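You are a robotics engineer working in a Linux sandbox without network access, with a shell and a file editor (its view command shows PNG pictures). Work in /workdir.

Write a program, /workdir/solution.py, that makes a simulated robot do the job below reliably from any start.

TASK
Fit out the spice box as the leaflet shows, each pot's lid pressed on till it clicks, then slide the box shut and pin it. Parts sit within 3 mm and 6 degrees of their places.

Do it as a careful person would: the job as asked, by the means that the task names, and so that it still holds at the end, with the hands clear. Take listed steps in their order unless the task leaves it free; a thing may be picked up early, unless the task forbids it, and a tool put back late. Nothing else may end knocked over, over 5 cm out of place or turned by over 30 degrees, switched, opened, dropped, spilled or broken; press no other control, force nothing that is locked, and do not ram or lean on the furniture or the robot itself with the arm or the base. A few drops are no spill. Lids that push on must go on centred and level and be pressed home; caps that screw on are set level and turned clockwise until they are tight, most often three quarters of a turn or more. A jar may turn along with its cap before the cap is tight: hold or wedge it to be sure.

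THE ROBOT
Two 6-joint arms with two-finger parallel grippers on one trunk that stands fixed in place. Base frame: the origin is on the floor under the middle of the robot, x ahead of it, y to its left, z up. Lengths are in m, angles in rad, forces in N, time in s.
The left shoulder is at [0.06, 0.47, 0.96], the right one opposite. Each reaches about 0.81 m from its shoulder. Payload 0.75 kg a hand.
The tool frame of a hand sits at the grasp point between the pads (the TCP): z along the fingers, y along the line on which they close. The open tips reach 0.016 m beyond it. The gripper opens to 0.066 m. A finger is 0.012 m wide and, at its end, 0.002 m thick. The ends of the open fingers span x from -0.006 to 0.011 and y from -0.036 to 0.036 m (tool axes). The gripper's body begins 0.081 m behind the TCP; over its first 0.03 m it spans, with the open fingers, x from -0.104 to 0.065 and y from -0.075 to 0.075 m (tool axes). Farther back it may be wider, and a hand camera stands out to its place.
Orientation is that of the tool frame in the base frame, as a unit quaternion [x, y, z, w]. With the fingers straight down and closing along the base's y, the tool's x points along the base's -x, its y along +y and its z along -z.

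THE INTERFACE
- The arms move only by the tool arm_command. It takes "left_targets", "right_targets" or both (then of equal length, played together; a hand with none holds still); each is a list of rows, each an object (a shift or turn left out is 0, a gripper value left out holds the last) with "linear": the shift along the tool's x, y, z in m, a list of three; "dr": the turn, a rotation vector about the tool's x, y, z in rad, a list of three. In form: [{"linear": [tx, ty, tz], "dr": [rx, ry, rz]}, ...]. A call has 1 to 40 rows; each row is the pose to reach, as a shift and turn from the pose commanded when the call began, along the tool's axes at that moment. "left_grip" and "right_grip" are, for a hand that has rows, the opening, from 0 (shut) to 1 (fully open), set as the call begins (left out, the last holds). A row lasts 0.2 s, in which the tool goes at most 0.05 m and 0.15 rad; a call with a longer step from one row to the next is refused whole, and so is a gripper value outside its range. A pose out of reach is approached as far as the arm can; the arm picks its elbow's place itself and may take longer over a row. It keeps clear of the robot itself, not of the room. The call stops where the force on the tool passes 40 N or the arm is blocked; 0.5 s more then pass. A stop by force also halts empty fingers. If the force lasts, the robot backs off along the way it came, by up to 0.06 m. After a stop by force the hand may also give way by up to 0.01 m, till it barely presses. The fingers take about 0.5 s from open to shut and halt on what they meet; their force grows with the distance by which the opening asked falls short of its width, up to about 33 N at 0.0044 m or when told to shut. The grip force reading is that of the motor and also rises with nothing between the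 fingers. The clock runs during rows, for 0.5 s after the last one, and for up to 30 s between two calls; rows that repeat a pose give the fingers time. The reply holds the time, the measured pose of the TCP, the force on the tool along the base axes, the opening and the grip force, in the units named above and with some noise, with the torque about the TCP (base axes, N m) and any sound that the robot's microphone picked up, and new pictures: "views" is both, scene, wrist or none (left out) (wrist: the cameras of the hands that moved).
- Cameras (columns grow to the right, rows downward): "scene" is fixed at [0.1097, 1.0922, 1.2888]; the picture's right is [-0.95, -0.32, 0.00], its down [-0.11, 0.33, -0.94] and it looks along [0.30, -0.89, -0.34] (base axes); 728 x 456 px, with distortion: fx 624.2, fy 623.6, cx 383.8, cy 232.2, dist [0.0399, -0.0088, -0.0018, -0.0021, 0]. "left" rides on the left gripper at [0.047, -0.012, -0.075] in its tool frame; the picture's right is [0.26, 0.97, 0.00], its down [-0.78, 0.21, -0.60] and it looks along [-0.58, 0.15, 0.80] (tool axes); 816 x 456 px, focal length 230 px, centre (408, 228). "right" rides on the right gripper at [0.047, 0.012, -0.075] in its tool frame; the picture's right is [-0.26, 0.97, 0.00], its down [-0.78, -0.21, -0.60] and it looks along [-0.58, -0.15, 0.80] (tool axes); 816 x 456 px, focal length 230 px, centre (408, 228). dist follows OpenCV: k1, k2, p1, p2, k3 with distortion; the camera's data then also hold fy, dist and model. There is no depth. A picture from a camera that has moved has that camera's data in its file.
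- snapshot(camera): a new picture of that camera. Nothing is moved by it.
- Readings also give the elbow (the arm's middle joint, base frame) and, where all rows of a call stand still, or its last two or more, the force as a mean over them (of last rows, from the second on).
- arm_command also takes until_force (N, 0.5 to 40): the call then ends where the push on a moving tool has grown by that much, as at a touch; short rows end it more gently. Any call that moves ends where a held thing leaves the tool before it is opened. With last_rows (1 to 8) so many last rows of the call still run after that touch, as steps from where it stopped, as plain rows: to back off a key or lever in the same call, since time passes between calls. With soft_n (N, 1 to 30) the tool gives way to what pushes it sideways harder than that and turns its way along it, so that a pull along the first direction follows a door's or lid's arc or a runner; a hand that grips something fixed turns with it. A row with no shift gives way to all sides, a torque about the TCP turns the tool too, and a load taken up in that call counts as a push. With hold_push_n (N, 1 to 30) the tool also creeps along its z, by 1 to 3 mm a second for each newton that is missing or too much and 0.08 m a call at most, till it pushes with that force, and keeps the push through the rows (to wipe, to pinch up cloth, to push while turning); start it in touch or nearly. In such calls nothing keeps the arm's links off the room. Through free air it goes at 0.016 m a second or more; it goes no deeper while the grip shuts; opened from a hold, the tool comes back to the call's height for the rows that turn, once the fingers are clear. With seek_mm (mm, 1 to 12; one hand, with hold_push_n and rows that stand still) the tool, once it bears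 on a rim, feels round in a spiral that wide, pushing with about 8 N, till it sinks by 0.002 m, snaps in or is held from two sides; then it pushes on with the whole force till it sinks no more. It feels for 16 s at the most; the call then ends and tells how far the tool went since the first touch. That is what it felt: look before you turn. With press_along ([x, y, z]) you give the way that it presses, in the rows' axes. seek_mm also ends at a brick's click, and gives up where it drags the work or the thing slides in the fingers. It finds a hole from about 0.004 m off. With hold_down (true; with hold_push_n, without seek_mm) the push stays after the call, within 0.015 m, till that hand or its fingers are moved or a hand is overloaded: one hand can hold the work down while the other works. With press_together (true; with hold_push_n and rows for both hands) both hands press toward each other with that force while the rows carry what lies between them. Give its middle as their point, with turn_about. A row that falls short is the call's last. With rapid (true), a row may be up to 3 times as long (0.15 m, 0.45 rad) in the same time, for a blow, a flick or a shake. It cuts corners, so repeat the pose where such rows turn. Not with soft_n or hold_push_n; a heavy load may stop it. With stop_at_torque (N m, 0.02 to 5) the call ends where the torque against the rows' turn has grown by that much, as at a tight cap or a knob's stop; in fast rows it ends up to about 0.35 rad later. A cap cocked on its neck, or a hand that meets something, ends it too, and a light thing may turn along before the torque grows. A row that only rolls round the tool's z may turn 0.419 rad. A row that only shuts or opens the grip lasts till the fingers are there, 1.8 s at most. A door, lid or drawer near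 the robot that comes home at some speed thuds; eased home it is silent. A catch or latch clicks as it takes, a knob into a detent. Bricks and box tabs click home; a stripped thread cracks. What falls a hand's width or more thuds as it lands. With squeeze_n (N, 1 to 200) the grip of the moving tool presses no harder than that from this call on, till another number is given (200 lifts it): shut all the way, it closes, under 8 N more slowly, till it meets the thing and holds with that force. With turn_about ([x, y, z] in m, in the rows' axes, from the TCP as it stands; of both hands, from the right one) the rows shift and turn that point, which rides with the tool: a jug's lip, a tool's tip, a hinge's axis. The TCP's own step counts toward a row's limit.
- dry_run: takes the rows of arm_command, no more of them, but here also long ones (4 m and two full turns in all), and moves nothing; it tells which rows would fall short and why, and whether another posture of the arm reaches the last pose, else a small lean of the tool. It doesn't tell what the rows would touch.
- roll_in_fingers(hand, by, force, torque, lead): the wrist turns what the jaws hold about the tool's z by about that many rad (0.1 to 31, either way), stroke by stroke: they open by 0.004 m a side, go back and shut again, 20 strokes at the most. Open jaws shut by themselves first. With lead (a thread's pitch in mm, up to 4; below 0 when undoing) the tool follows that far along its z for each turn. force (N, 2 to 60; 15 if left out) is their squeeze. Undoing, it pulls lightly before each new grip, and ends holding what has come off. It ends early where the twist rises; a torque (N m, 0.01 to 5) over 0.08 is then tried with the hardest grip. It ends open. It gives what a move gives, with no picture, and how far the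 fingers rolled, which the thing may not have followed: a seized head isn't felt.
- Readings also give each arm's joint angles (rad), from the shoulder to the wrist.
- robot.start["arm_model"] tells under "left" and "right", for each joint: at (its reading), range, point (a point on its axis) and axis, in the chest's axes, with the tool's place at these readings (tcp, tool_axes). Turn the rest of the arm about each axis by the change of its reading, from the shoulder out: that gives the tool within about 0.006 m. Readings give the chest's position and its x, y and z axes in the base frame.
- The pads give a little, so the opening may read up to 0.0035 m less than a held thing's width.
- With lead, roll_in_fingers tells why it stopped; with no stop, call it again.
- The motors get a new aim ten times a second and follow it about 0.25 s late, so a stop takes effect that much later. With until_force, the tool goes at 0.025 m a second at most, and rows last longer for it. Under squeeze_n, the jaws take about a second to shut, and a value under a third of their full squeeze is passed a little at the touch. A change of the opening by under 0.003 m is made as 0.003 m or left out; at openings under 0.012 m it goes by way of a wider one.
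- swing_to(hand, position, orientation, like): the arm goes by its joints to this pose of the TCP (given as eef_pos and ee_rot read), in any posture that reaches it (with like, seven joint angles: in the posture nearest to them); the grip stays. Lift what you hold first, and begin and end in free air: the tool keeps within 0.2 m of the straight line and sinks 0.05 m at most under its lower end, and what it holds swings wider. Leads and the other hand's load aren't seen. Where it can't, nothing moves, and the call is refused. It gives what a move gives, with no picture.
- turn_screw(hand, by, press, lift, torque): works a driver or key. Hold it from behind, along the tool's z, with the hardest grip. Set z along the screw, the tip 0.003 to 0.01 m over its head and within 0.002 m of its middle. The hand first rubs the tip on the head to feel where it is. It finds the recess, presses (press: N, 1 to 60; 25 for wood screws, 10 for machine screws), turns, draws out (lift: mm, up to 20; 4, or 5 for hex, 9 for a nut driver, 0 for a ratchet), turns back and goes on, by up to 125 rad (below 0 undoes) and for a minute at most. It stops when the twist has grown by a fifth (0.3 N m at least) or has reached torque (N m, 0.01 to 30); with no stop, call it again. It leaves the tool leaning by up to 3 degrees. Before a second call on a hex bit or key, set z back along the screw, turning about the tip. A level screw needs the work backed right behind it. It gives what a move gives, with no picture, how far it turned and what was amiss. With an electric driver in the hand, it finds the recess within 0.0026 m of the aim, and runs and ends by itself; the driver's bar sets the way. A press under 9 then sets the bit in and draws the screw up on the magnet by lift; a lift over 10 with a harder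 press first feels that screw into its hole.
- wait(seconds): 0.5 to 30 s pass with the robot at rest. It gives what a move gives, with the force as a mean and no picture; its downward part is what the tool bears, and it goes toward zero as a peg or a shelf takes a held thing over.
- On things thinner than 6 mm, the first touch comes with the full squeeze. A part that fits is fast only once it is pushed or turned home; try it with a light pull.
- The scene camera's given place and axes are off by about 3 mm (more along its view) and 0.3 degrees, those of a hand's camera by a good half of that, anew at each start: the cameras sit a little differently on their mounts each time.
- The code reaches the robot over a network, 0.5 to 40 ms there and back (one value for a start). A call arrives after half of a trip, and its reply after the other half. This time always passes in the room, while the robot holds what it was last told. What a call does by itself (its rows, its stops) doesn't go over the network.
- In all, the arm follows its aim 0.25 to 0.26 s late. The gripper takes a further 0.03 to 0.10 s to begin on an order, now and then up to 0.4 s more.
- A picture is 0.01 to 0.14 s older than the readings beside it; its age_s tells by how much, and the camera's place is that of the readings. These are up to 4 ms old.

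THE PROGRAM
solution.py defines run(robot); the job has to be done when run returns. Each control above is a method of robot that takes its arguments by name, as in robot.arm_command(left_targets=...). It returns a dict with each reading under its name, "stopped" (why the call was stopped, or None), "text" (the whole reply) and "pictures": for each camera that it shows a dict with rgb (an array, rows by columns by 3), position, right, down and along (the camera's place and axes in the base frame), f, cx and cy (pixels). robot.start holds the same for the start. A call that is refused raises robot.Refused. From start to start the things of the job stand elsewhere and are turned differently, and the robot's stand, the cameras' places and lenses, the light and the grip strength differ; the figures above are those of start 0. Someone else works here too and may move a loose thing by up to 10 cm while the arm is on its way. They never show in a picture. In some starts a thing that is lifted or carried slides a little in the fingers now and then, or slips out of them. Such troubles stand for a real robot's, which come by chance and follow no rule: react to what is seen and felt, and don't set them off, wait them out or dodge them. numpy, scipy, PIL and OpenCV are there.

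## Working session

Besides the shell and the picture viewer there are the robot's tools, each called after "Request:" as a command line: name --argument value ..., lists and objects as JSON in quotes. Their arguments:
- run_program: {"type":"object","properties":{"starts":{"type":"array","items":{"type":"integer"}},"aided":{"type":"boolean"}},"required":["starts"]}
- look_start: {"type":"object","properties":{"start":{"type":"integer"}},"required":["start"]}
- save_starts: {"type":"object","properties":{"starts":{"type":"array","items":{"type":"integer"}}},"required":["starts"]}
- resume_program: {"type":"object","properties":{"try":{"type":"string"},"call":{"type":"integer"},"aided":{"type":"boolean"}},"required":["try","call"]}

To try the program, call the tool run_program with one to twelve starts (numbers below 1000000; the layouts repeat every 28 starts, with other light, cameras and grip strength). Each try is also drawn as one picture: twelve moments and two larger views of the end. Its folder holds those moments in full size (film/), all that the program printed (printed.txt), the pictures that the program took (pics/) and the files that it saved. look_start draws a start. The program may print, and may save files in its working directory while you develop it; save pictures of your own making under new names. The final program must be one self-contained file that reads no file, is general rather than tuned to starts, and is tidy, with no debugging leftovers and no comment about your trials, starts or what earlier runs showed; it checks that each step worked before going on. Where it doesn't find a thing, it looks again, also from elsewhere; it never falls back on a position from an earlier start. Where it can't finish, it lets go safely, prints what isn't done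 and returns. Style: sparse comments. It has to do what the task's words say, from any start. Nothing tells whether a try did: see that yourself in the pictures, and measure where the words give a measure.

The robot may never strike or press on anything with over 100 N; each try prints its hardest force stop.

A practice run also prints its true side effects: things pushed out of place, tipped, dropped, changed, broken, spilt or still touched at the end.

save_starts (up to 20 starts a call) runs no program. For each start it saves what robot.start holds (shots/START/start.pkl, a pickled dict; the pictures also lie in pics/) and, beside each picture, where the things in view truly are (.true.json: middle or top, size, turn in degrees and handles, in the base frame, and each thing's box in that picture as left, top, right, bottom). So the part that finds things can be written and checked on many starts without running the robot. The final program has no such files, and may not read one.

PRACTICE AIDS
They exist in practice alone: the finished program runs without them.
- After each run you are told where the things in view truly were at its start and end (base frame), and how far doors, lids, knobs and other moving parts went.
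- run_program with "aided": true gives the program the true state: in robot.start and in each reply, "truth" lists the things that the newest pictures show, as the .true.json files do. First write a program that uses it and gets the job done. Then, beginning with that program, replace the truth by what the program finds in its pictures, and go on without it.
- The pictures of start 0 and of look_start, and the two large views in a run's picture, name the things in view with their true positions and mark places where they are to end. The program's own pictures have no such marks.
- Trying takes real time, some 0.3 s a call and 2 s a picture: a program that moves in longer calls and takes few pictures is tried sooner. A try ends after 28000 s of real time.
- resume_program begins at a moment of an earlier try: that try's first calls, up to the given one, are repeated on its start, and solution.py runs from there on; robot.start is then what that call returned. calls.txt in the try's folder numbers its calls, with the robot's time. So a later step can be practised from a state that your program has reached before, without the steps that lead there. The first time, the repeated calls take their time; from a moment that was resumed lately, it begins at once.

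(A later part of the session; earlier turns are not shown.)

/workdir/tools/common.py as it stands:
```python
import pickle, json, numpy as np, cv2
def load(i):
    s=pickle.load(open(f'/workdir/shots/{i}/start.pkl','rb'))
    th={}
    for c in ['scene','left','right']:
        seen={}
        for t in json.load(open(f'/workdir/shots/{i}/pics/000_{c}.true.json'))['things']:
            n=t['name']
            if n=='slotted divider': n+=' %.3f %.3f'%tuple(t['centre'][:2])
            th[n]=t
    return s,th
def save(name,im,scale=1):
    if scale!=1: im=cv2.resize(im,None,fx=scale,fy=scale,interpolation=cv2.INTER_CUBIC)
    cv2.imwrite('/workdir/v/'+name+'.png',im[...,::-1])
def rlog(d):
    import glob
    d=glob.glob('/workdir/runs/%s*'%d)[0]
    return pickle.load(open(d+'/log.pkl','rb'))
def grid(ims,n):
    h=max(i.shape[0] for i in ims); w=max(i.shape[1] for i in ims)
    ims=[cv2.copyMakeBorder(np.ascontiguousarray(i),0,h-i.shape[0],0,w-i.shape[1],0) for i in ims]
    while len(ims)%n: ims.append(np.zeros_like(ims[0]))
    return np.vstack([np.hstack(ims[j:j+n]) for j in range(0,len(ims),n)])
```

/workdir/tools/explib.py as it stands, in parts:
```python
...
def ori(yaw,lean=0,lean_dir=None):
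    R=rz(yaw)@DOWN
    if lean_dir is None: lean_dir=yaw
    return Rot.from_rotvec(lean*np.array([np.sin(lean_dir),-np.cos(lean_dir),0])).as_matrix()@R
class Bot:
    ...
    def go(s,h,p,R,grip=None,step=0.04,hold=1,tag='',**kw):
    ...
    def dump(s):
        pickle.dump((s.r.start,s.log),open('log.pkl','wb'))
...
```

View /workdir/v/a.png

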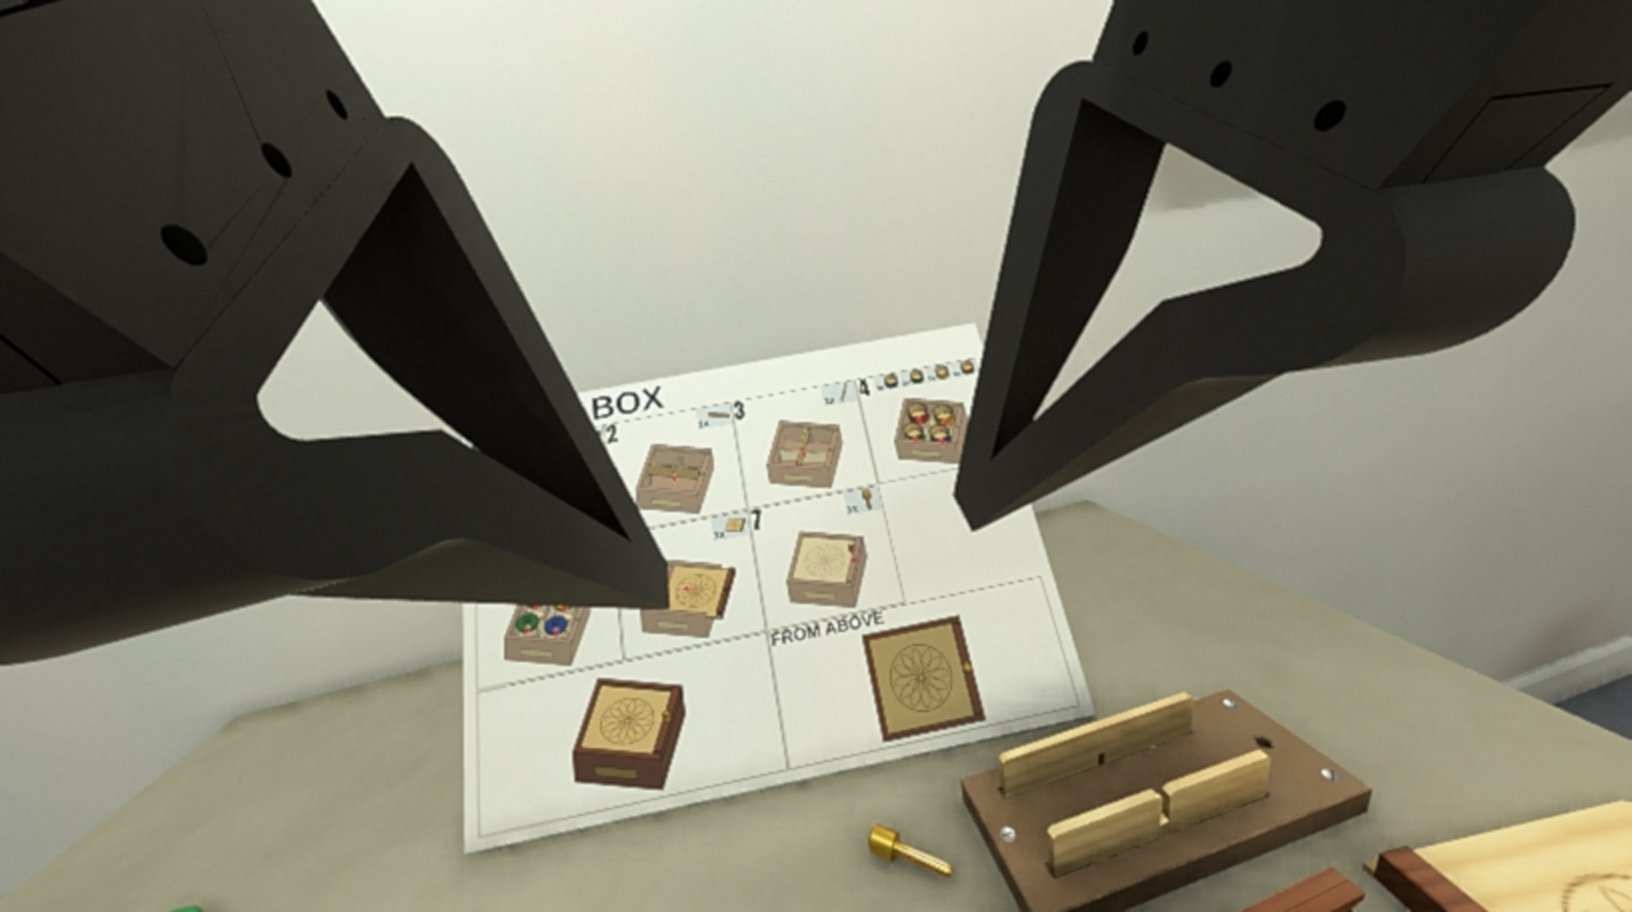

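View /workdir/v/b.png

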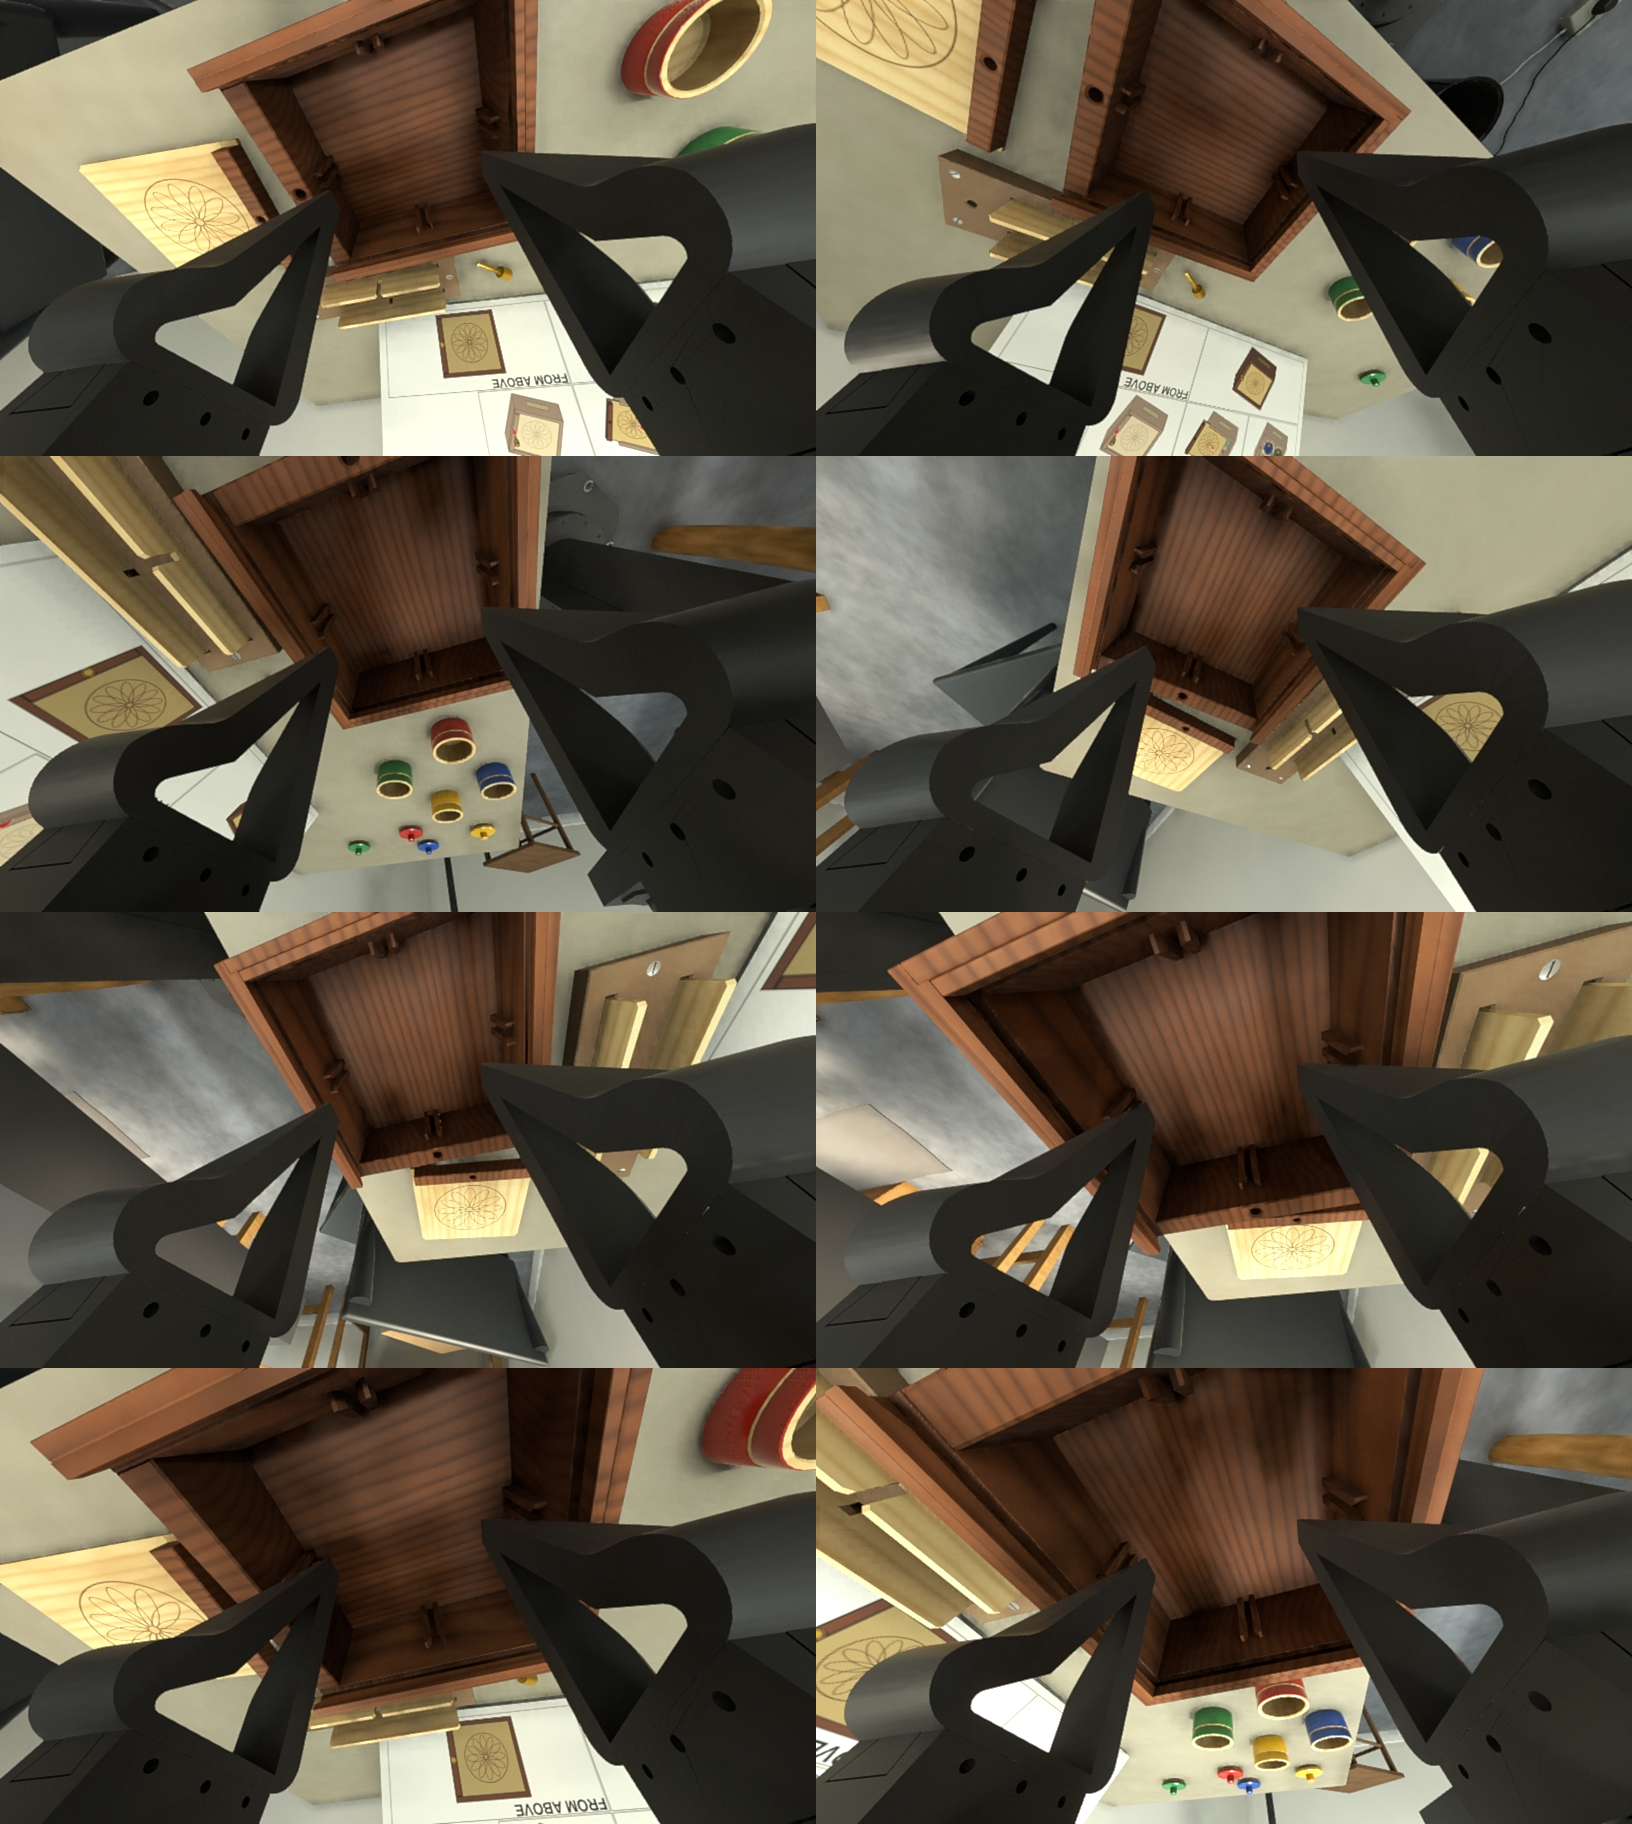

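```bash
cd /workdir; cat > exp.py <<'E'
def run(robot):
    b=Bot(robot)
    T=robot.start['truth']
    g=lambda n:np.array([t for t in T if t['name']==n][0]['centre'])
    CAM={'right':np.array([0.047,0.012,-0.075]),'left':np.array([0.047,-0.012,-0.075])}
    def look(h,pt,yaw,lean,dist,tag,up=0.9,grip=None):
        R=ori(yaw,lean); al=R@np.array([-0.58,-0.15 if h=='right' else 0.15,0.8])
        dn=R@np.array([-0.78,-0.21 if h=='right' else 0.21,-0.6])
        v=al-0.3*dn; v/=np.linalg.norm(v)
        p=np.array(pt)-v*dist-R@CAM[h]
        p0,R0=b.cmd[h]
        b.go(h,[p0[0],p0[1],max(up,p0[2])],R0)
        b.go(h,[p[0],p[1],max(up,p[2])],R)
        b.go(h,p,R,views='wrist',tag=tag,grip=grip,hold=2)
    b.go('left',[0.3,0.35,1.0],ori(0))
    # start 13: box (0.463,-0.116) yaw -91, lid (0.406,-0.393), pin (0.369,-0.262)
    c=g('spice box')
    e=c+[0,-0.0735,0.025]
    look('right',e,1.57,0.7,0.125,'end')
    look('right',e+[0.06,0,0],1.4,0.7,0.115,'end')
    look('right',e+[-0.06,0,0],1.7,0.7,0.115,'end')
    look('right',e+[0.0,0.01,0],1.57,0.2,0.12,'end')
    look('right',c+[0,0,0.03],1.57,0.0,0.2,'box')
    look('right',c+[0,0,0.03],0.5,-0.2,0.17,'box')
    look('right',c+[0.06,0,0.01],0.0,0.3,0.115,'rib')
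    look('right',c+[0,0.06,0.01],1.57,0.3,0.115,'rib')
    look('right',c+[0,-0.06,0.01],-1.57,0.2,0.115,'rib')
    c=g('locking pin')
    look('right',c,1.57,0,0.125,'pin')
    c=g('sliding lid')
    look('right',c,0,-0.2,0.16,'slid')
    look('right',c,1.57,0,0.16,'slid')
    look('right',c+[0.065,0.05,0],1.2,0.3,0.125,'slid')
    look('right',c+[-0.065,-0.05,0],1.0,0.5,0.13,'slid')
    c=g('slotted divider')
    look('right',c+[0.02,0,0.01],0,0.5,0.15,'rack')
    look('right',c+[0.02,0,0.01],1.57,0,0.15,'rack')
    look('right',c+[0.02,0,0.01],0.4,-0.2,0.15,'rack')
    b.go('right',[0.4,-0.3,0.95],ori(0))
    c=g('green spice pot')
    look('left',c+[0,0,0.01],0,0.5,0.125,'pot')
    look('left',c+[0,0,0.01],0,-0.3,0.125,'pot')
    c=g('blue pot lid')
    look('left',c+[0,0,0.005],-0.8,0.6,0.125,'plid')
    look('left',c+[0,0,0.005],-0.8,-0.2,0.125,'plid')
    b.go('left',[0.35,0.2,0.9],ori(0))
    for gr in (0.75,0.5,0.25,0.0):
        b.go('left',[0.35,0.2,0.9],ori(0),grip=gr,hold=4,views='wrist',tag='fing')
        b.go('right',[0.4,-0.3,0.95],ori(0),grip=gr,hold=4,views='wrist',tag='fing')
    b.dump()
E
cat tools/explib.py exp.py > solution.py
```

```text
(no output)
```

Request:
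run_program --starts '[13]' --aided true

```text
start 13: the program ran to its end; ended at 128 s after 74 calls; force stops 0; side effects: none; picture: runs/005_start13/film.png
truly, at the start (base frame, m): spice box middle [0.463, -0.116, 0.774], turned -91.0 degrees; slotted divider middle [0.535, -0.35, 0.765], turned -90.0 degrees; slotted divider middle [0.575, -0.35, 0.765], turned -90.0 degrees; red spice pot middle [0.605, -0.099, 0.756], turned 27.0 degrees; yellow spice pot middle [0.582, 0.063, 0.756], turned 1.0 degrees; green spice pot middle [0.392, 0.318, 0.756], turned 141.0 degrees; blue spice pot middle [0.491, 0.259, 0.756], turned 83.0 degrees; sliding lid middle [0.406, -0.393, 0.749], turned 2.0 degrees; locking pin middle [0.369, -0.262, 0.747], turned -171.0 degrees; red pot lid middle [0.483, 0.034, 0.751], turned -29.0 degrees; yellow pot lid middle [0.345, -0.151, 0.751], turned -167.0 degrees; green pot lid middle [0.529, 0.166, 0.751], turned 79.0 degrees; blue pot lid middle [0.389, 0.157, 0.751], turned -14.0 degrees
truly, at the end (base frame, m): spice box middle [0.463, -0.116, 0.774], turned -91.0 degrees; slotted divider middle [0.535, -0.35, 0.765], turned -90.0 degrees; slotted divider middle [0.575, -0.35, 0.765], turned -90.0 degrees; red spice pot middle [0.605, -0.099, 0.756], turned 27.0 degrees; yellow spice pot middle [0.582, 0.063, 0.756], turned 1.0 degrees; green spice pot middle [0.392, 0.318, 0.756], turned 141.0 degrees; blue spice pot middle [0.491, 0.259, 0.756], turned 83.0 degrees; sliding lid middle [0.406, -0.393, 0.749], turned 2.0 degrees; locking pin middle [0.369, -0.262, 0.747], turned -171.0 degrees; red pot lid middle [0.483, 0.034, 0.751], turned -29.0 degrees; yellow pot lid middle [0.345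, -0.151, 0.751], turned -167.0 degrees; green pot lid middle [0.529, 0.166, 0.751], turned 79.0 degrees; blue pot lid middle [0.389, 0.157, 0.751], turned -14.0 degrees; leaflet middle [0.781, -0.191, 0.873], turned -91.0 degrees
-6.4] stop None t 75.9
 right err [-5.7 -1.  -1.7] [ 0.8  0.3 -0. ] F [-8.0, -4.6, 0.7] stop None t 78.2
rack right err [0.3 0.7 3.3] [ 0.7 -0.2 -0.3] F [1.6, -1.3, 3.7] stop None t 79.5
 right err [ -5.1  -0.9 -12.7] [ 0.2  1.7 -0.4] F [-0.6, 0.5, -6.0] stop None t 80.6
 right err [-3.1 -0.9 -1.3] [ 0.7  0.7 -0.6] F [-14.4, -4.0, -1.1] stop None t 83.9
rack right err [1.6 0.3 4. ] [ 0.8 -0.2 -0.6] F [0.9, -0.6, 3.6] stop None t 85.2
 right err [ -4.2  -0.9 -15.3] [ 0.3  1.9 -0.6] F [-0.5, -0.2, -5.3] stop None t 86.3
 right err [-1.4  1.1 -1.3] [0.7 0.5 0.3] F [-6.2, -1.1, 0.4] stop None t 89.1
rack right err [1.8 1.8 3.3] [ 1.  -0.4  0.2] F [1.8, 0.4, 4.4] stop None t 90.4
 right err [ 1.4 -0.1 -4.2] [0.6 0.7 0. ] F [9.3, 3.7, 0.4] stop None t 92.3
 left err [-0.9  0.4  0.3] [-0.5  0.   0.1] F [0.3, -0.1, 0.1] stop None t 93.2
 left err [2.6 0.  3.2] [-0.6 -0.3  0.3] F [1.0, -0.8, 2.8] stop None t 94.8
pot left err [ 5.  -2.   4.4] [-0.6 -0.5  0.2] F [0.0, -0.4, 3.3] stop None t 96.3
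 left err [-2.3  2.4 -5.7] [0.1 0.9 0.5] F [0.9, 1.1, -6.3] stop None t 97.6
 left err [-3.  -2.1  0.6] [-0.4  0.1 -0.2] F [-8.7, 1.6, 0.0] stop None t 99.7
pot left err [ 3.1 -4.6  4.3] [-0.7 -0.5 -0. ] F [1.4, 0.0, 2.6] stop None t 101.2
 left err [-3.4 -2.7 -7.2] [-0.4  1.2 -0.5] F [0.4, -0.4, -4.9] stop None t 102.5
 left err [ 1.  -0.8 -1.7] [0.1 0.5 0.3] F [5.2, -6.0, -1.7] stop None t 105.4
plid left err [ 1.5 -4.2 27.5] [-0.3 -0.3 -0.3] F [2.0, 0.5, 1.0] stop None t 107.0
 left err [-3.9  0.8 13.7] [ 0.9  0.9 -0.2] F [0.5, 0.6, -5.6] stop None t 108.6
 left err [ 1.3  1.2 22.7] [0.1 0.5 0.2] F [-8.6, 10.2, -1.1] stop None t 110.7
plid left err [ 3.  -2.  27.7] [-0.3 -0.1  0.2] F [1.8, 0.0, 3.1] stop None t 112.2
 left err [ 0.  -3.6 18.8] [ 0.2  0.7 -0.6] F [6.0, -7.6, -0.9] stop None t 114.3
fing left err [ 0.4 -2.8 19. ] [ 0.5  0.6 -0.3] F [7.6, -6.1, -1.3] stop None t 116.0
fing right err [-0.2 -0.5 -3.5] [ 0.3  0.6 -0.2] F [3.9, 0.9, -1.8] stop None t 117.7
fing left err [ 0.  -2.4 18.9] [ 0.3  0.5 -0.1] F [6.4, -6.5, -0.8] stop None t 119.4
fing right err [-0.3 -0.2 -3.3] [ 0.3  0.6 -0.1] F [2.1, 0.6, -0.7] stop None t 121.2
fing left err [ 0.  -2.6 18.9] [ 0.3  0.5 -0.1] F [5.3, -6.3, -0.2] stop None t 122.9
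fing right err [-0.4 -0.1 -3.2] [ 0.5  0.6 -0.2] F [2.3, 1.0, 0.3] stop None t 124.6
fing left err [-0.4 -1.2 18.8] [ 0.6  0.5 -0.2] F [2.1, -2.0, -1.7] stop None t 126.3
fing right err [-0.3  0.1 -2.6] [ 0.5  0.5 -0.2] F [2.9, 0.5, -1.2] stop None t 127.8
```

```bash
cd /workdir; python3 -c "
import sys; sys.path.insert(0,'tools')
from common import *
st,L=rlog('005')
for t,r,c in L:
    if t=='plid': print(r['text'], c['left'][0]); break
P=[r['pictures']['right']['rgb'] for t,r,c in L if r.get('pictures') and 'right' in r['pictures']]
print(len(P))
g=lambda im:((im/255.)**0.65*255).astype('uint8')[::-1,::-1]
save('a',grid([cv2.resize(g(P[i])[200:,100:750],None,fx=2.4,fy=2.4,interpolation=cv2.INTER_CUBIC) for i in (0,1,2)],1))
save('b',grid([cv2.resize(g(P[i])[230:,250:580],None,fx=2.4,fy=2.4,interpolation=cv2.INTER_CUBIC) for i in (3,6,7,8,9,12)],2))
"
```

```text
clock: 107.0
left_eef_pos: [0.3781, 0.1678, 0.8217]
left_ee_rot: [0.374, 0.878, -0.117, 0.275]
left_force: [2.0, 0.5, 1.0]
left_ft_torque: [-0.09, 0.2, -0.03]
left_finger_gap: 0.0661
left_grip_force: 0.1
left_joint angles: [0.745, 0.309, 0.0, 2.201, 0.89, 0.044, -0.941]
left_elbow: [0.1692, 0.37, 1.228]
left hand out of reach, approached as far as the arm can: row 3 (row 3: the arm can't take that pose from this posture; short by 0.021 m and 0.0 rad)
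right_eef_pos: [0.4002, -0.2999, 0.9461]
right_ee_rot: [0.0, 1.0, 0.005, -0.006]
right_force: [5.5, 1.7, -0.4]
right_ft_torque: [0.03, 0.05, 0.06]
right_finger_gap: 0.0661
right_grip_force: 0.1
right_joint angles: [0.456, 0.138, 0.0, 1.785, 0.016, 1.227, 0.45]
right_elbow: [0.1498, -0.4263, 1.2489]
left joints allow a turn about the tool's z of: [2.269, -4.712]
chest position: [0.0, -0.0001, 0.9598]
chest axes: [[1.0, 0.0, 0.0], [0.0, 1.0, 0.0], [0.0, 0.0, 1.0]] [0.37660514 0.17201936 0.79416497]
21
```

View /workdir/v/a.png

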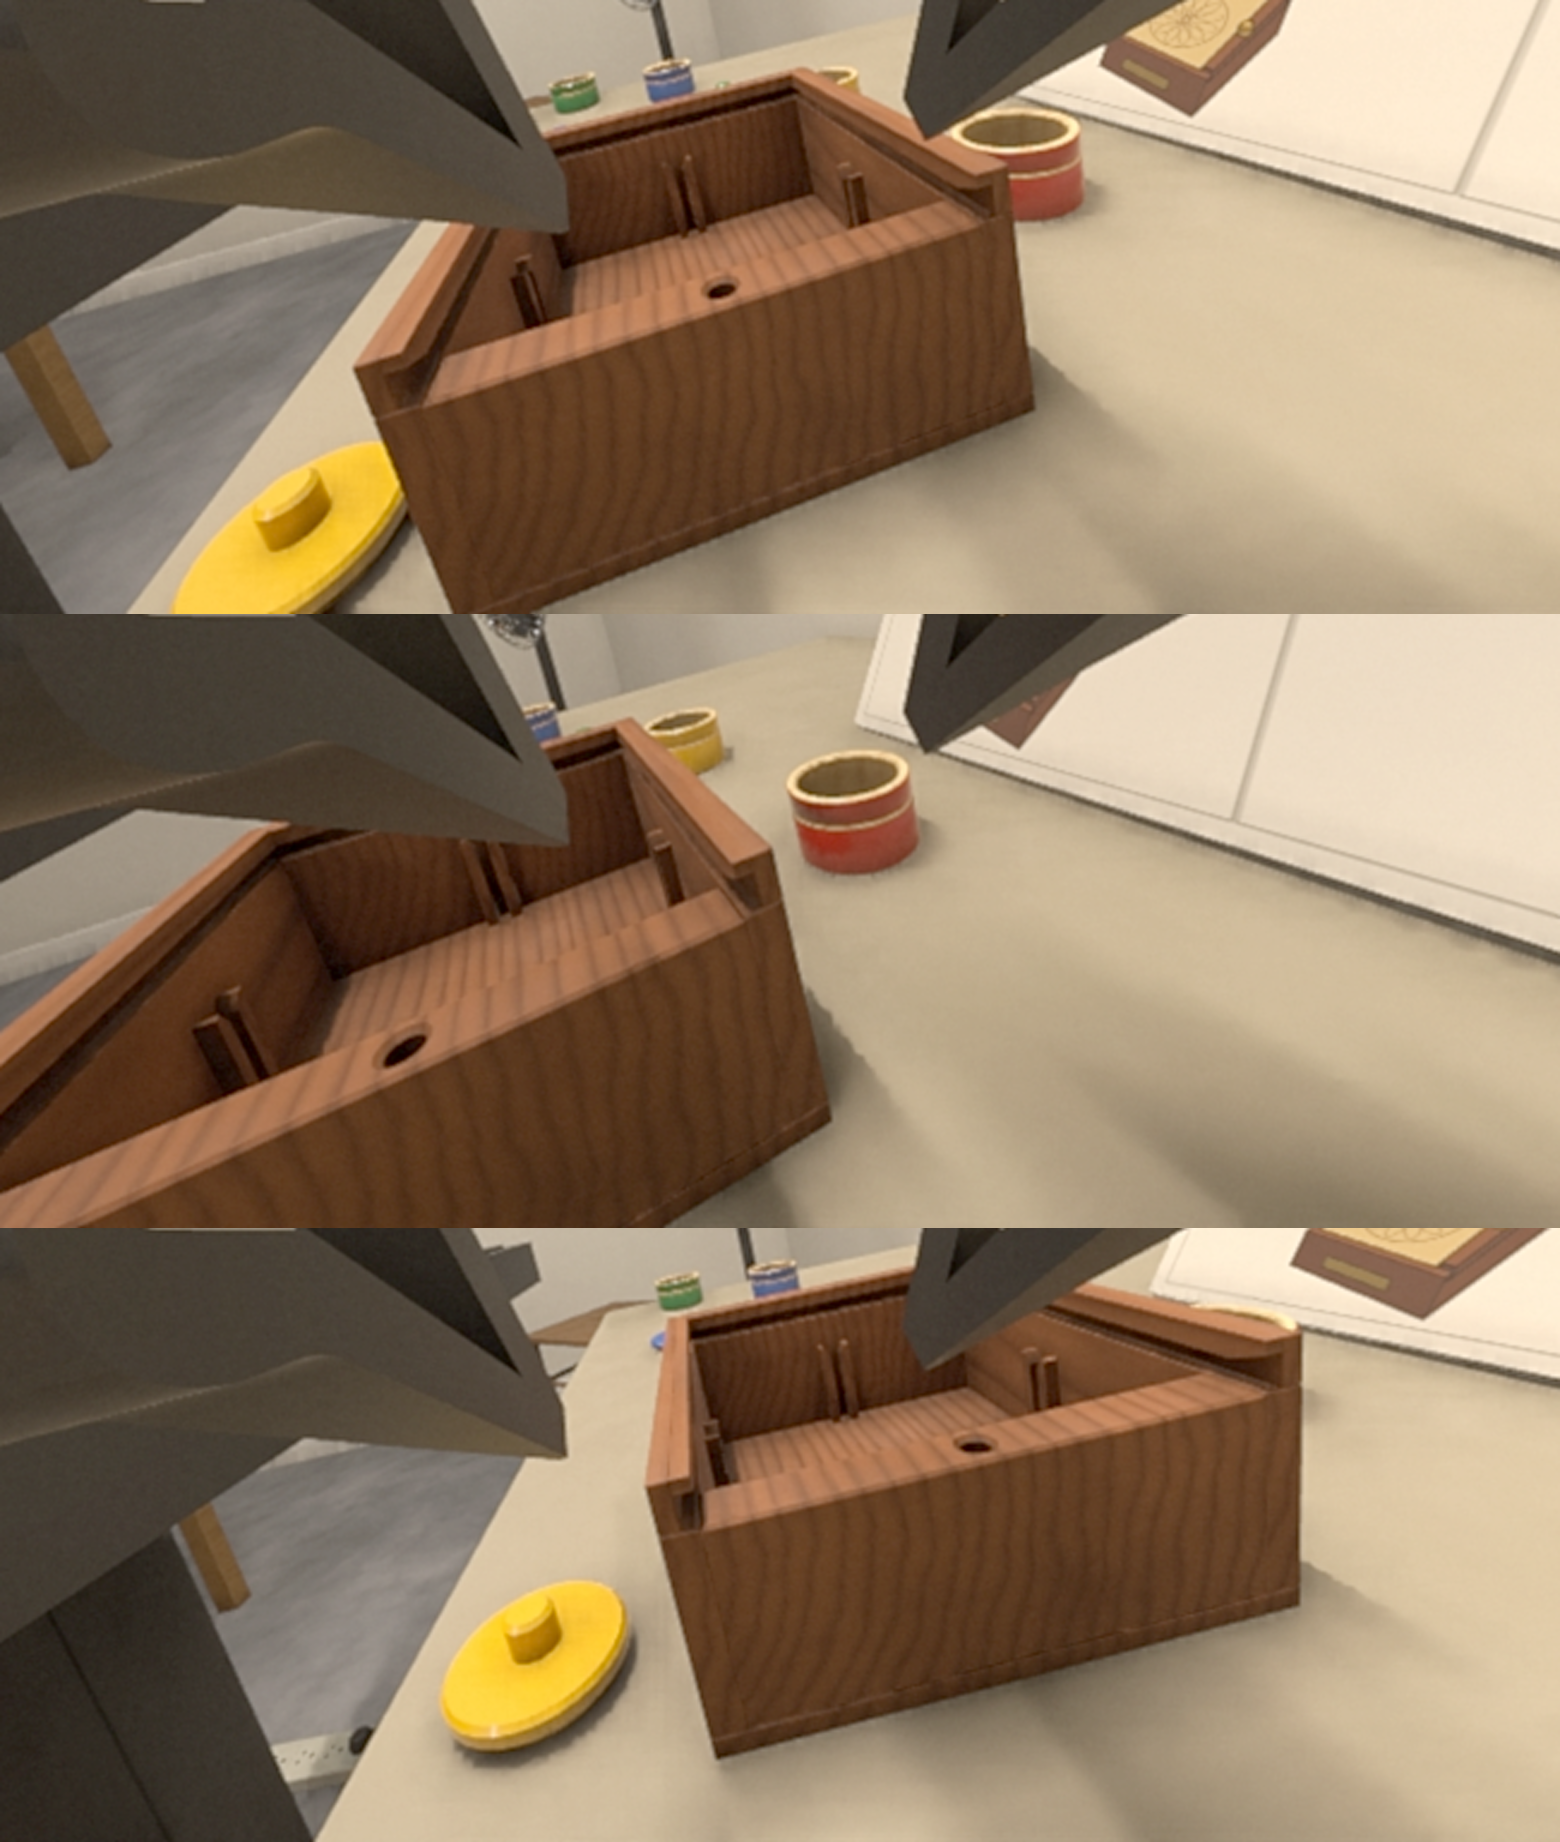

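View /workdir/v/b.png

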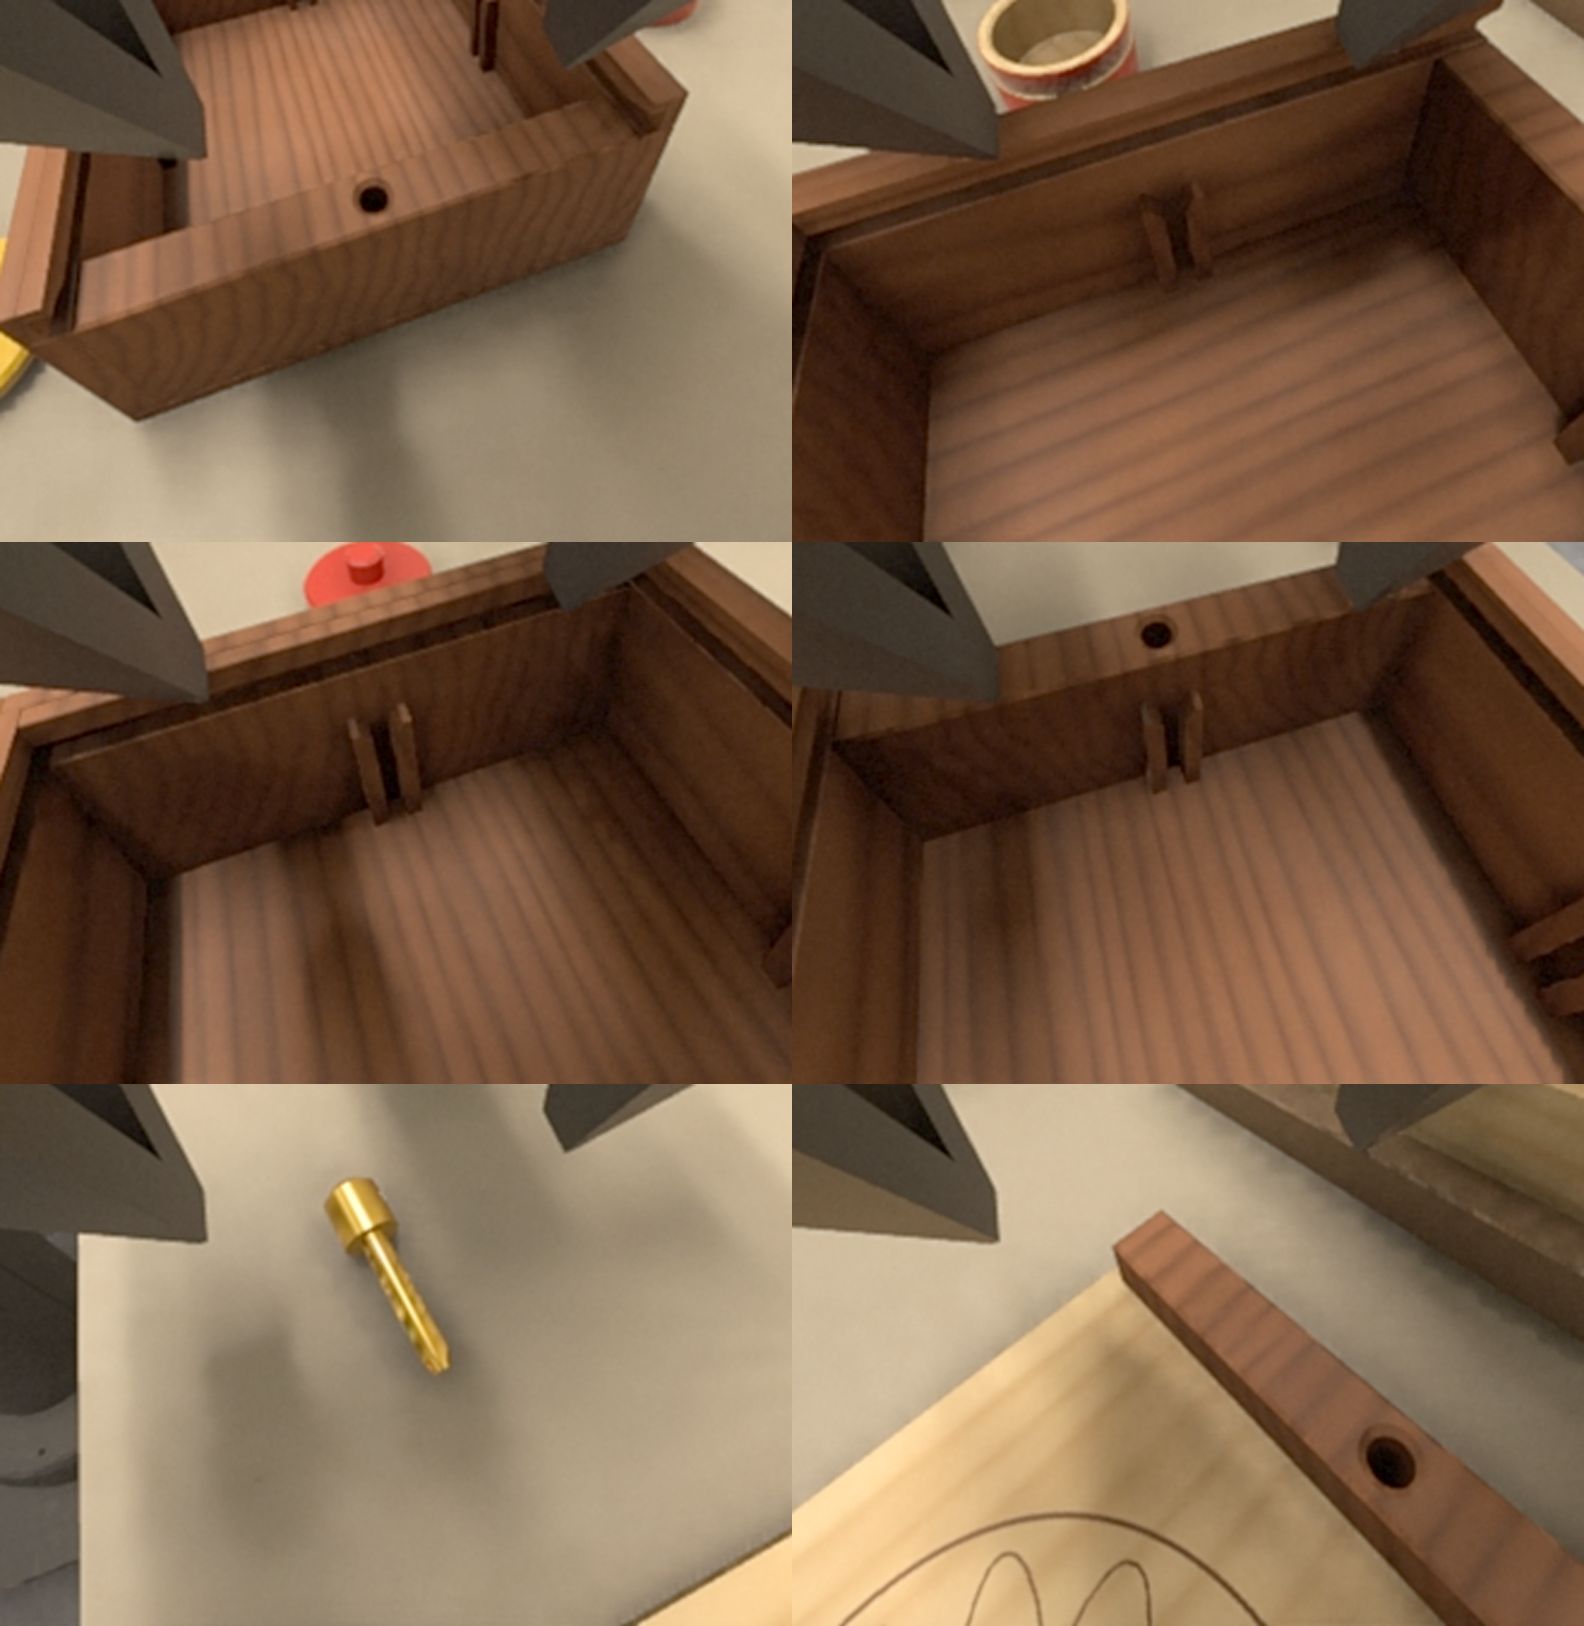

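```bash
cd /workdir; python3 -c "
import sys; sys.path.insert(0,'tools')
from common import *
st,L=rlog('005')
P=[r['pictures']['right']['rgb'] for t,r,c in L if r.get('pictures') and 'right' in r['pictures']]
Q=[r['pictures']['left']['rgb'] for t,r,c in L if r.get('pictures') and 'left' in r['pictures']]
g=lambda im:((im/255.)**0.8*255).astype('uint8')[::-1,::-1]
save('a',grid([cv2.resize(g(P[i])[170:,150:700],None,fx=1.4,fy=1.4,interpolation=cv2.INTER_CUBIC) for i in (10,11,13,14,15,16)],2))
save('b',grid([cv2.resize(g(Q[i])[225:375,340:490],None,fx=2.6,fy=2.6,interpolation=cv2.INTER_CUBIC) for i in (0,1,2,3)],4))
"
```

```text
(no output)
```

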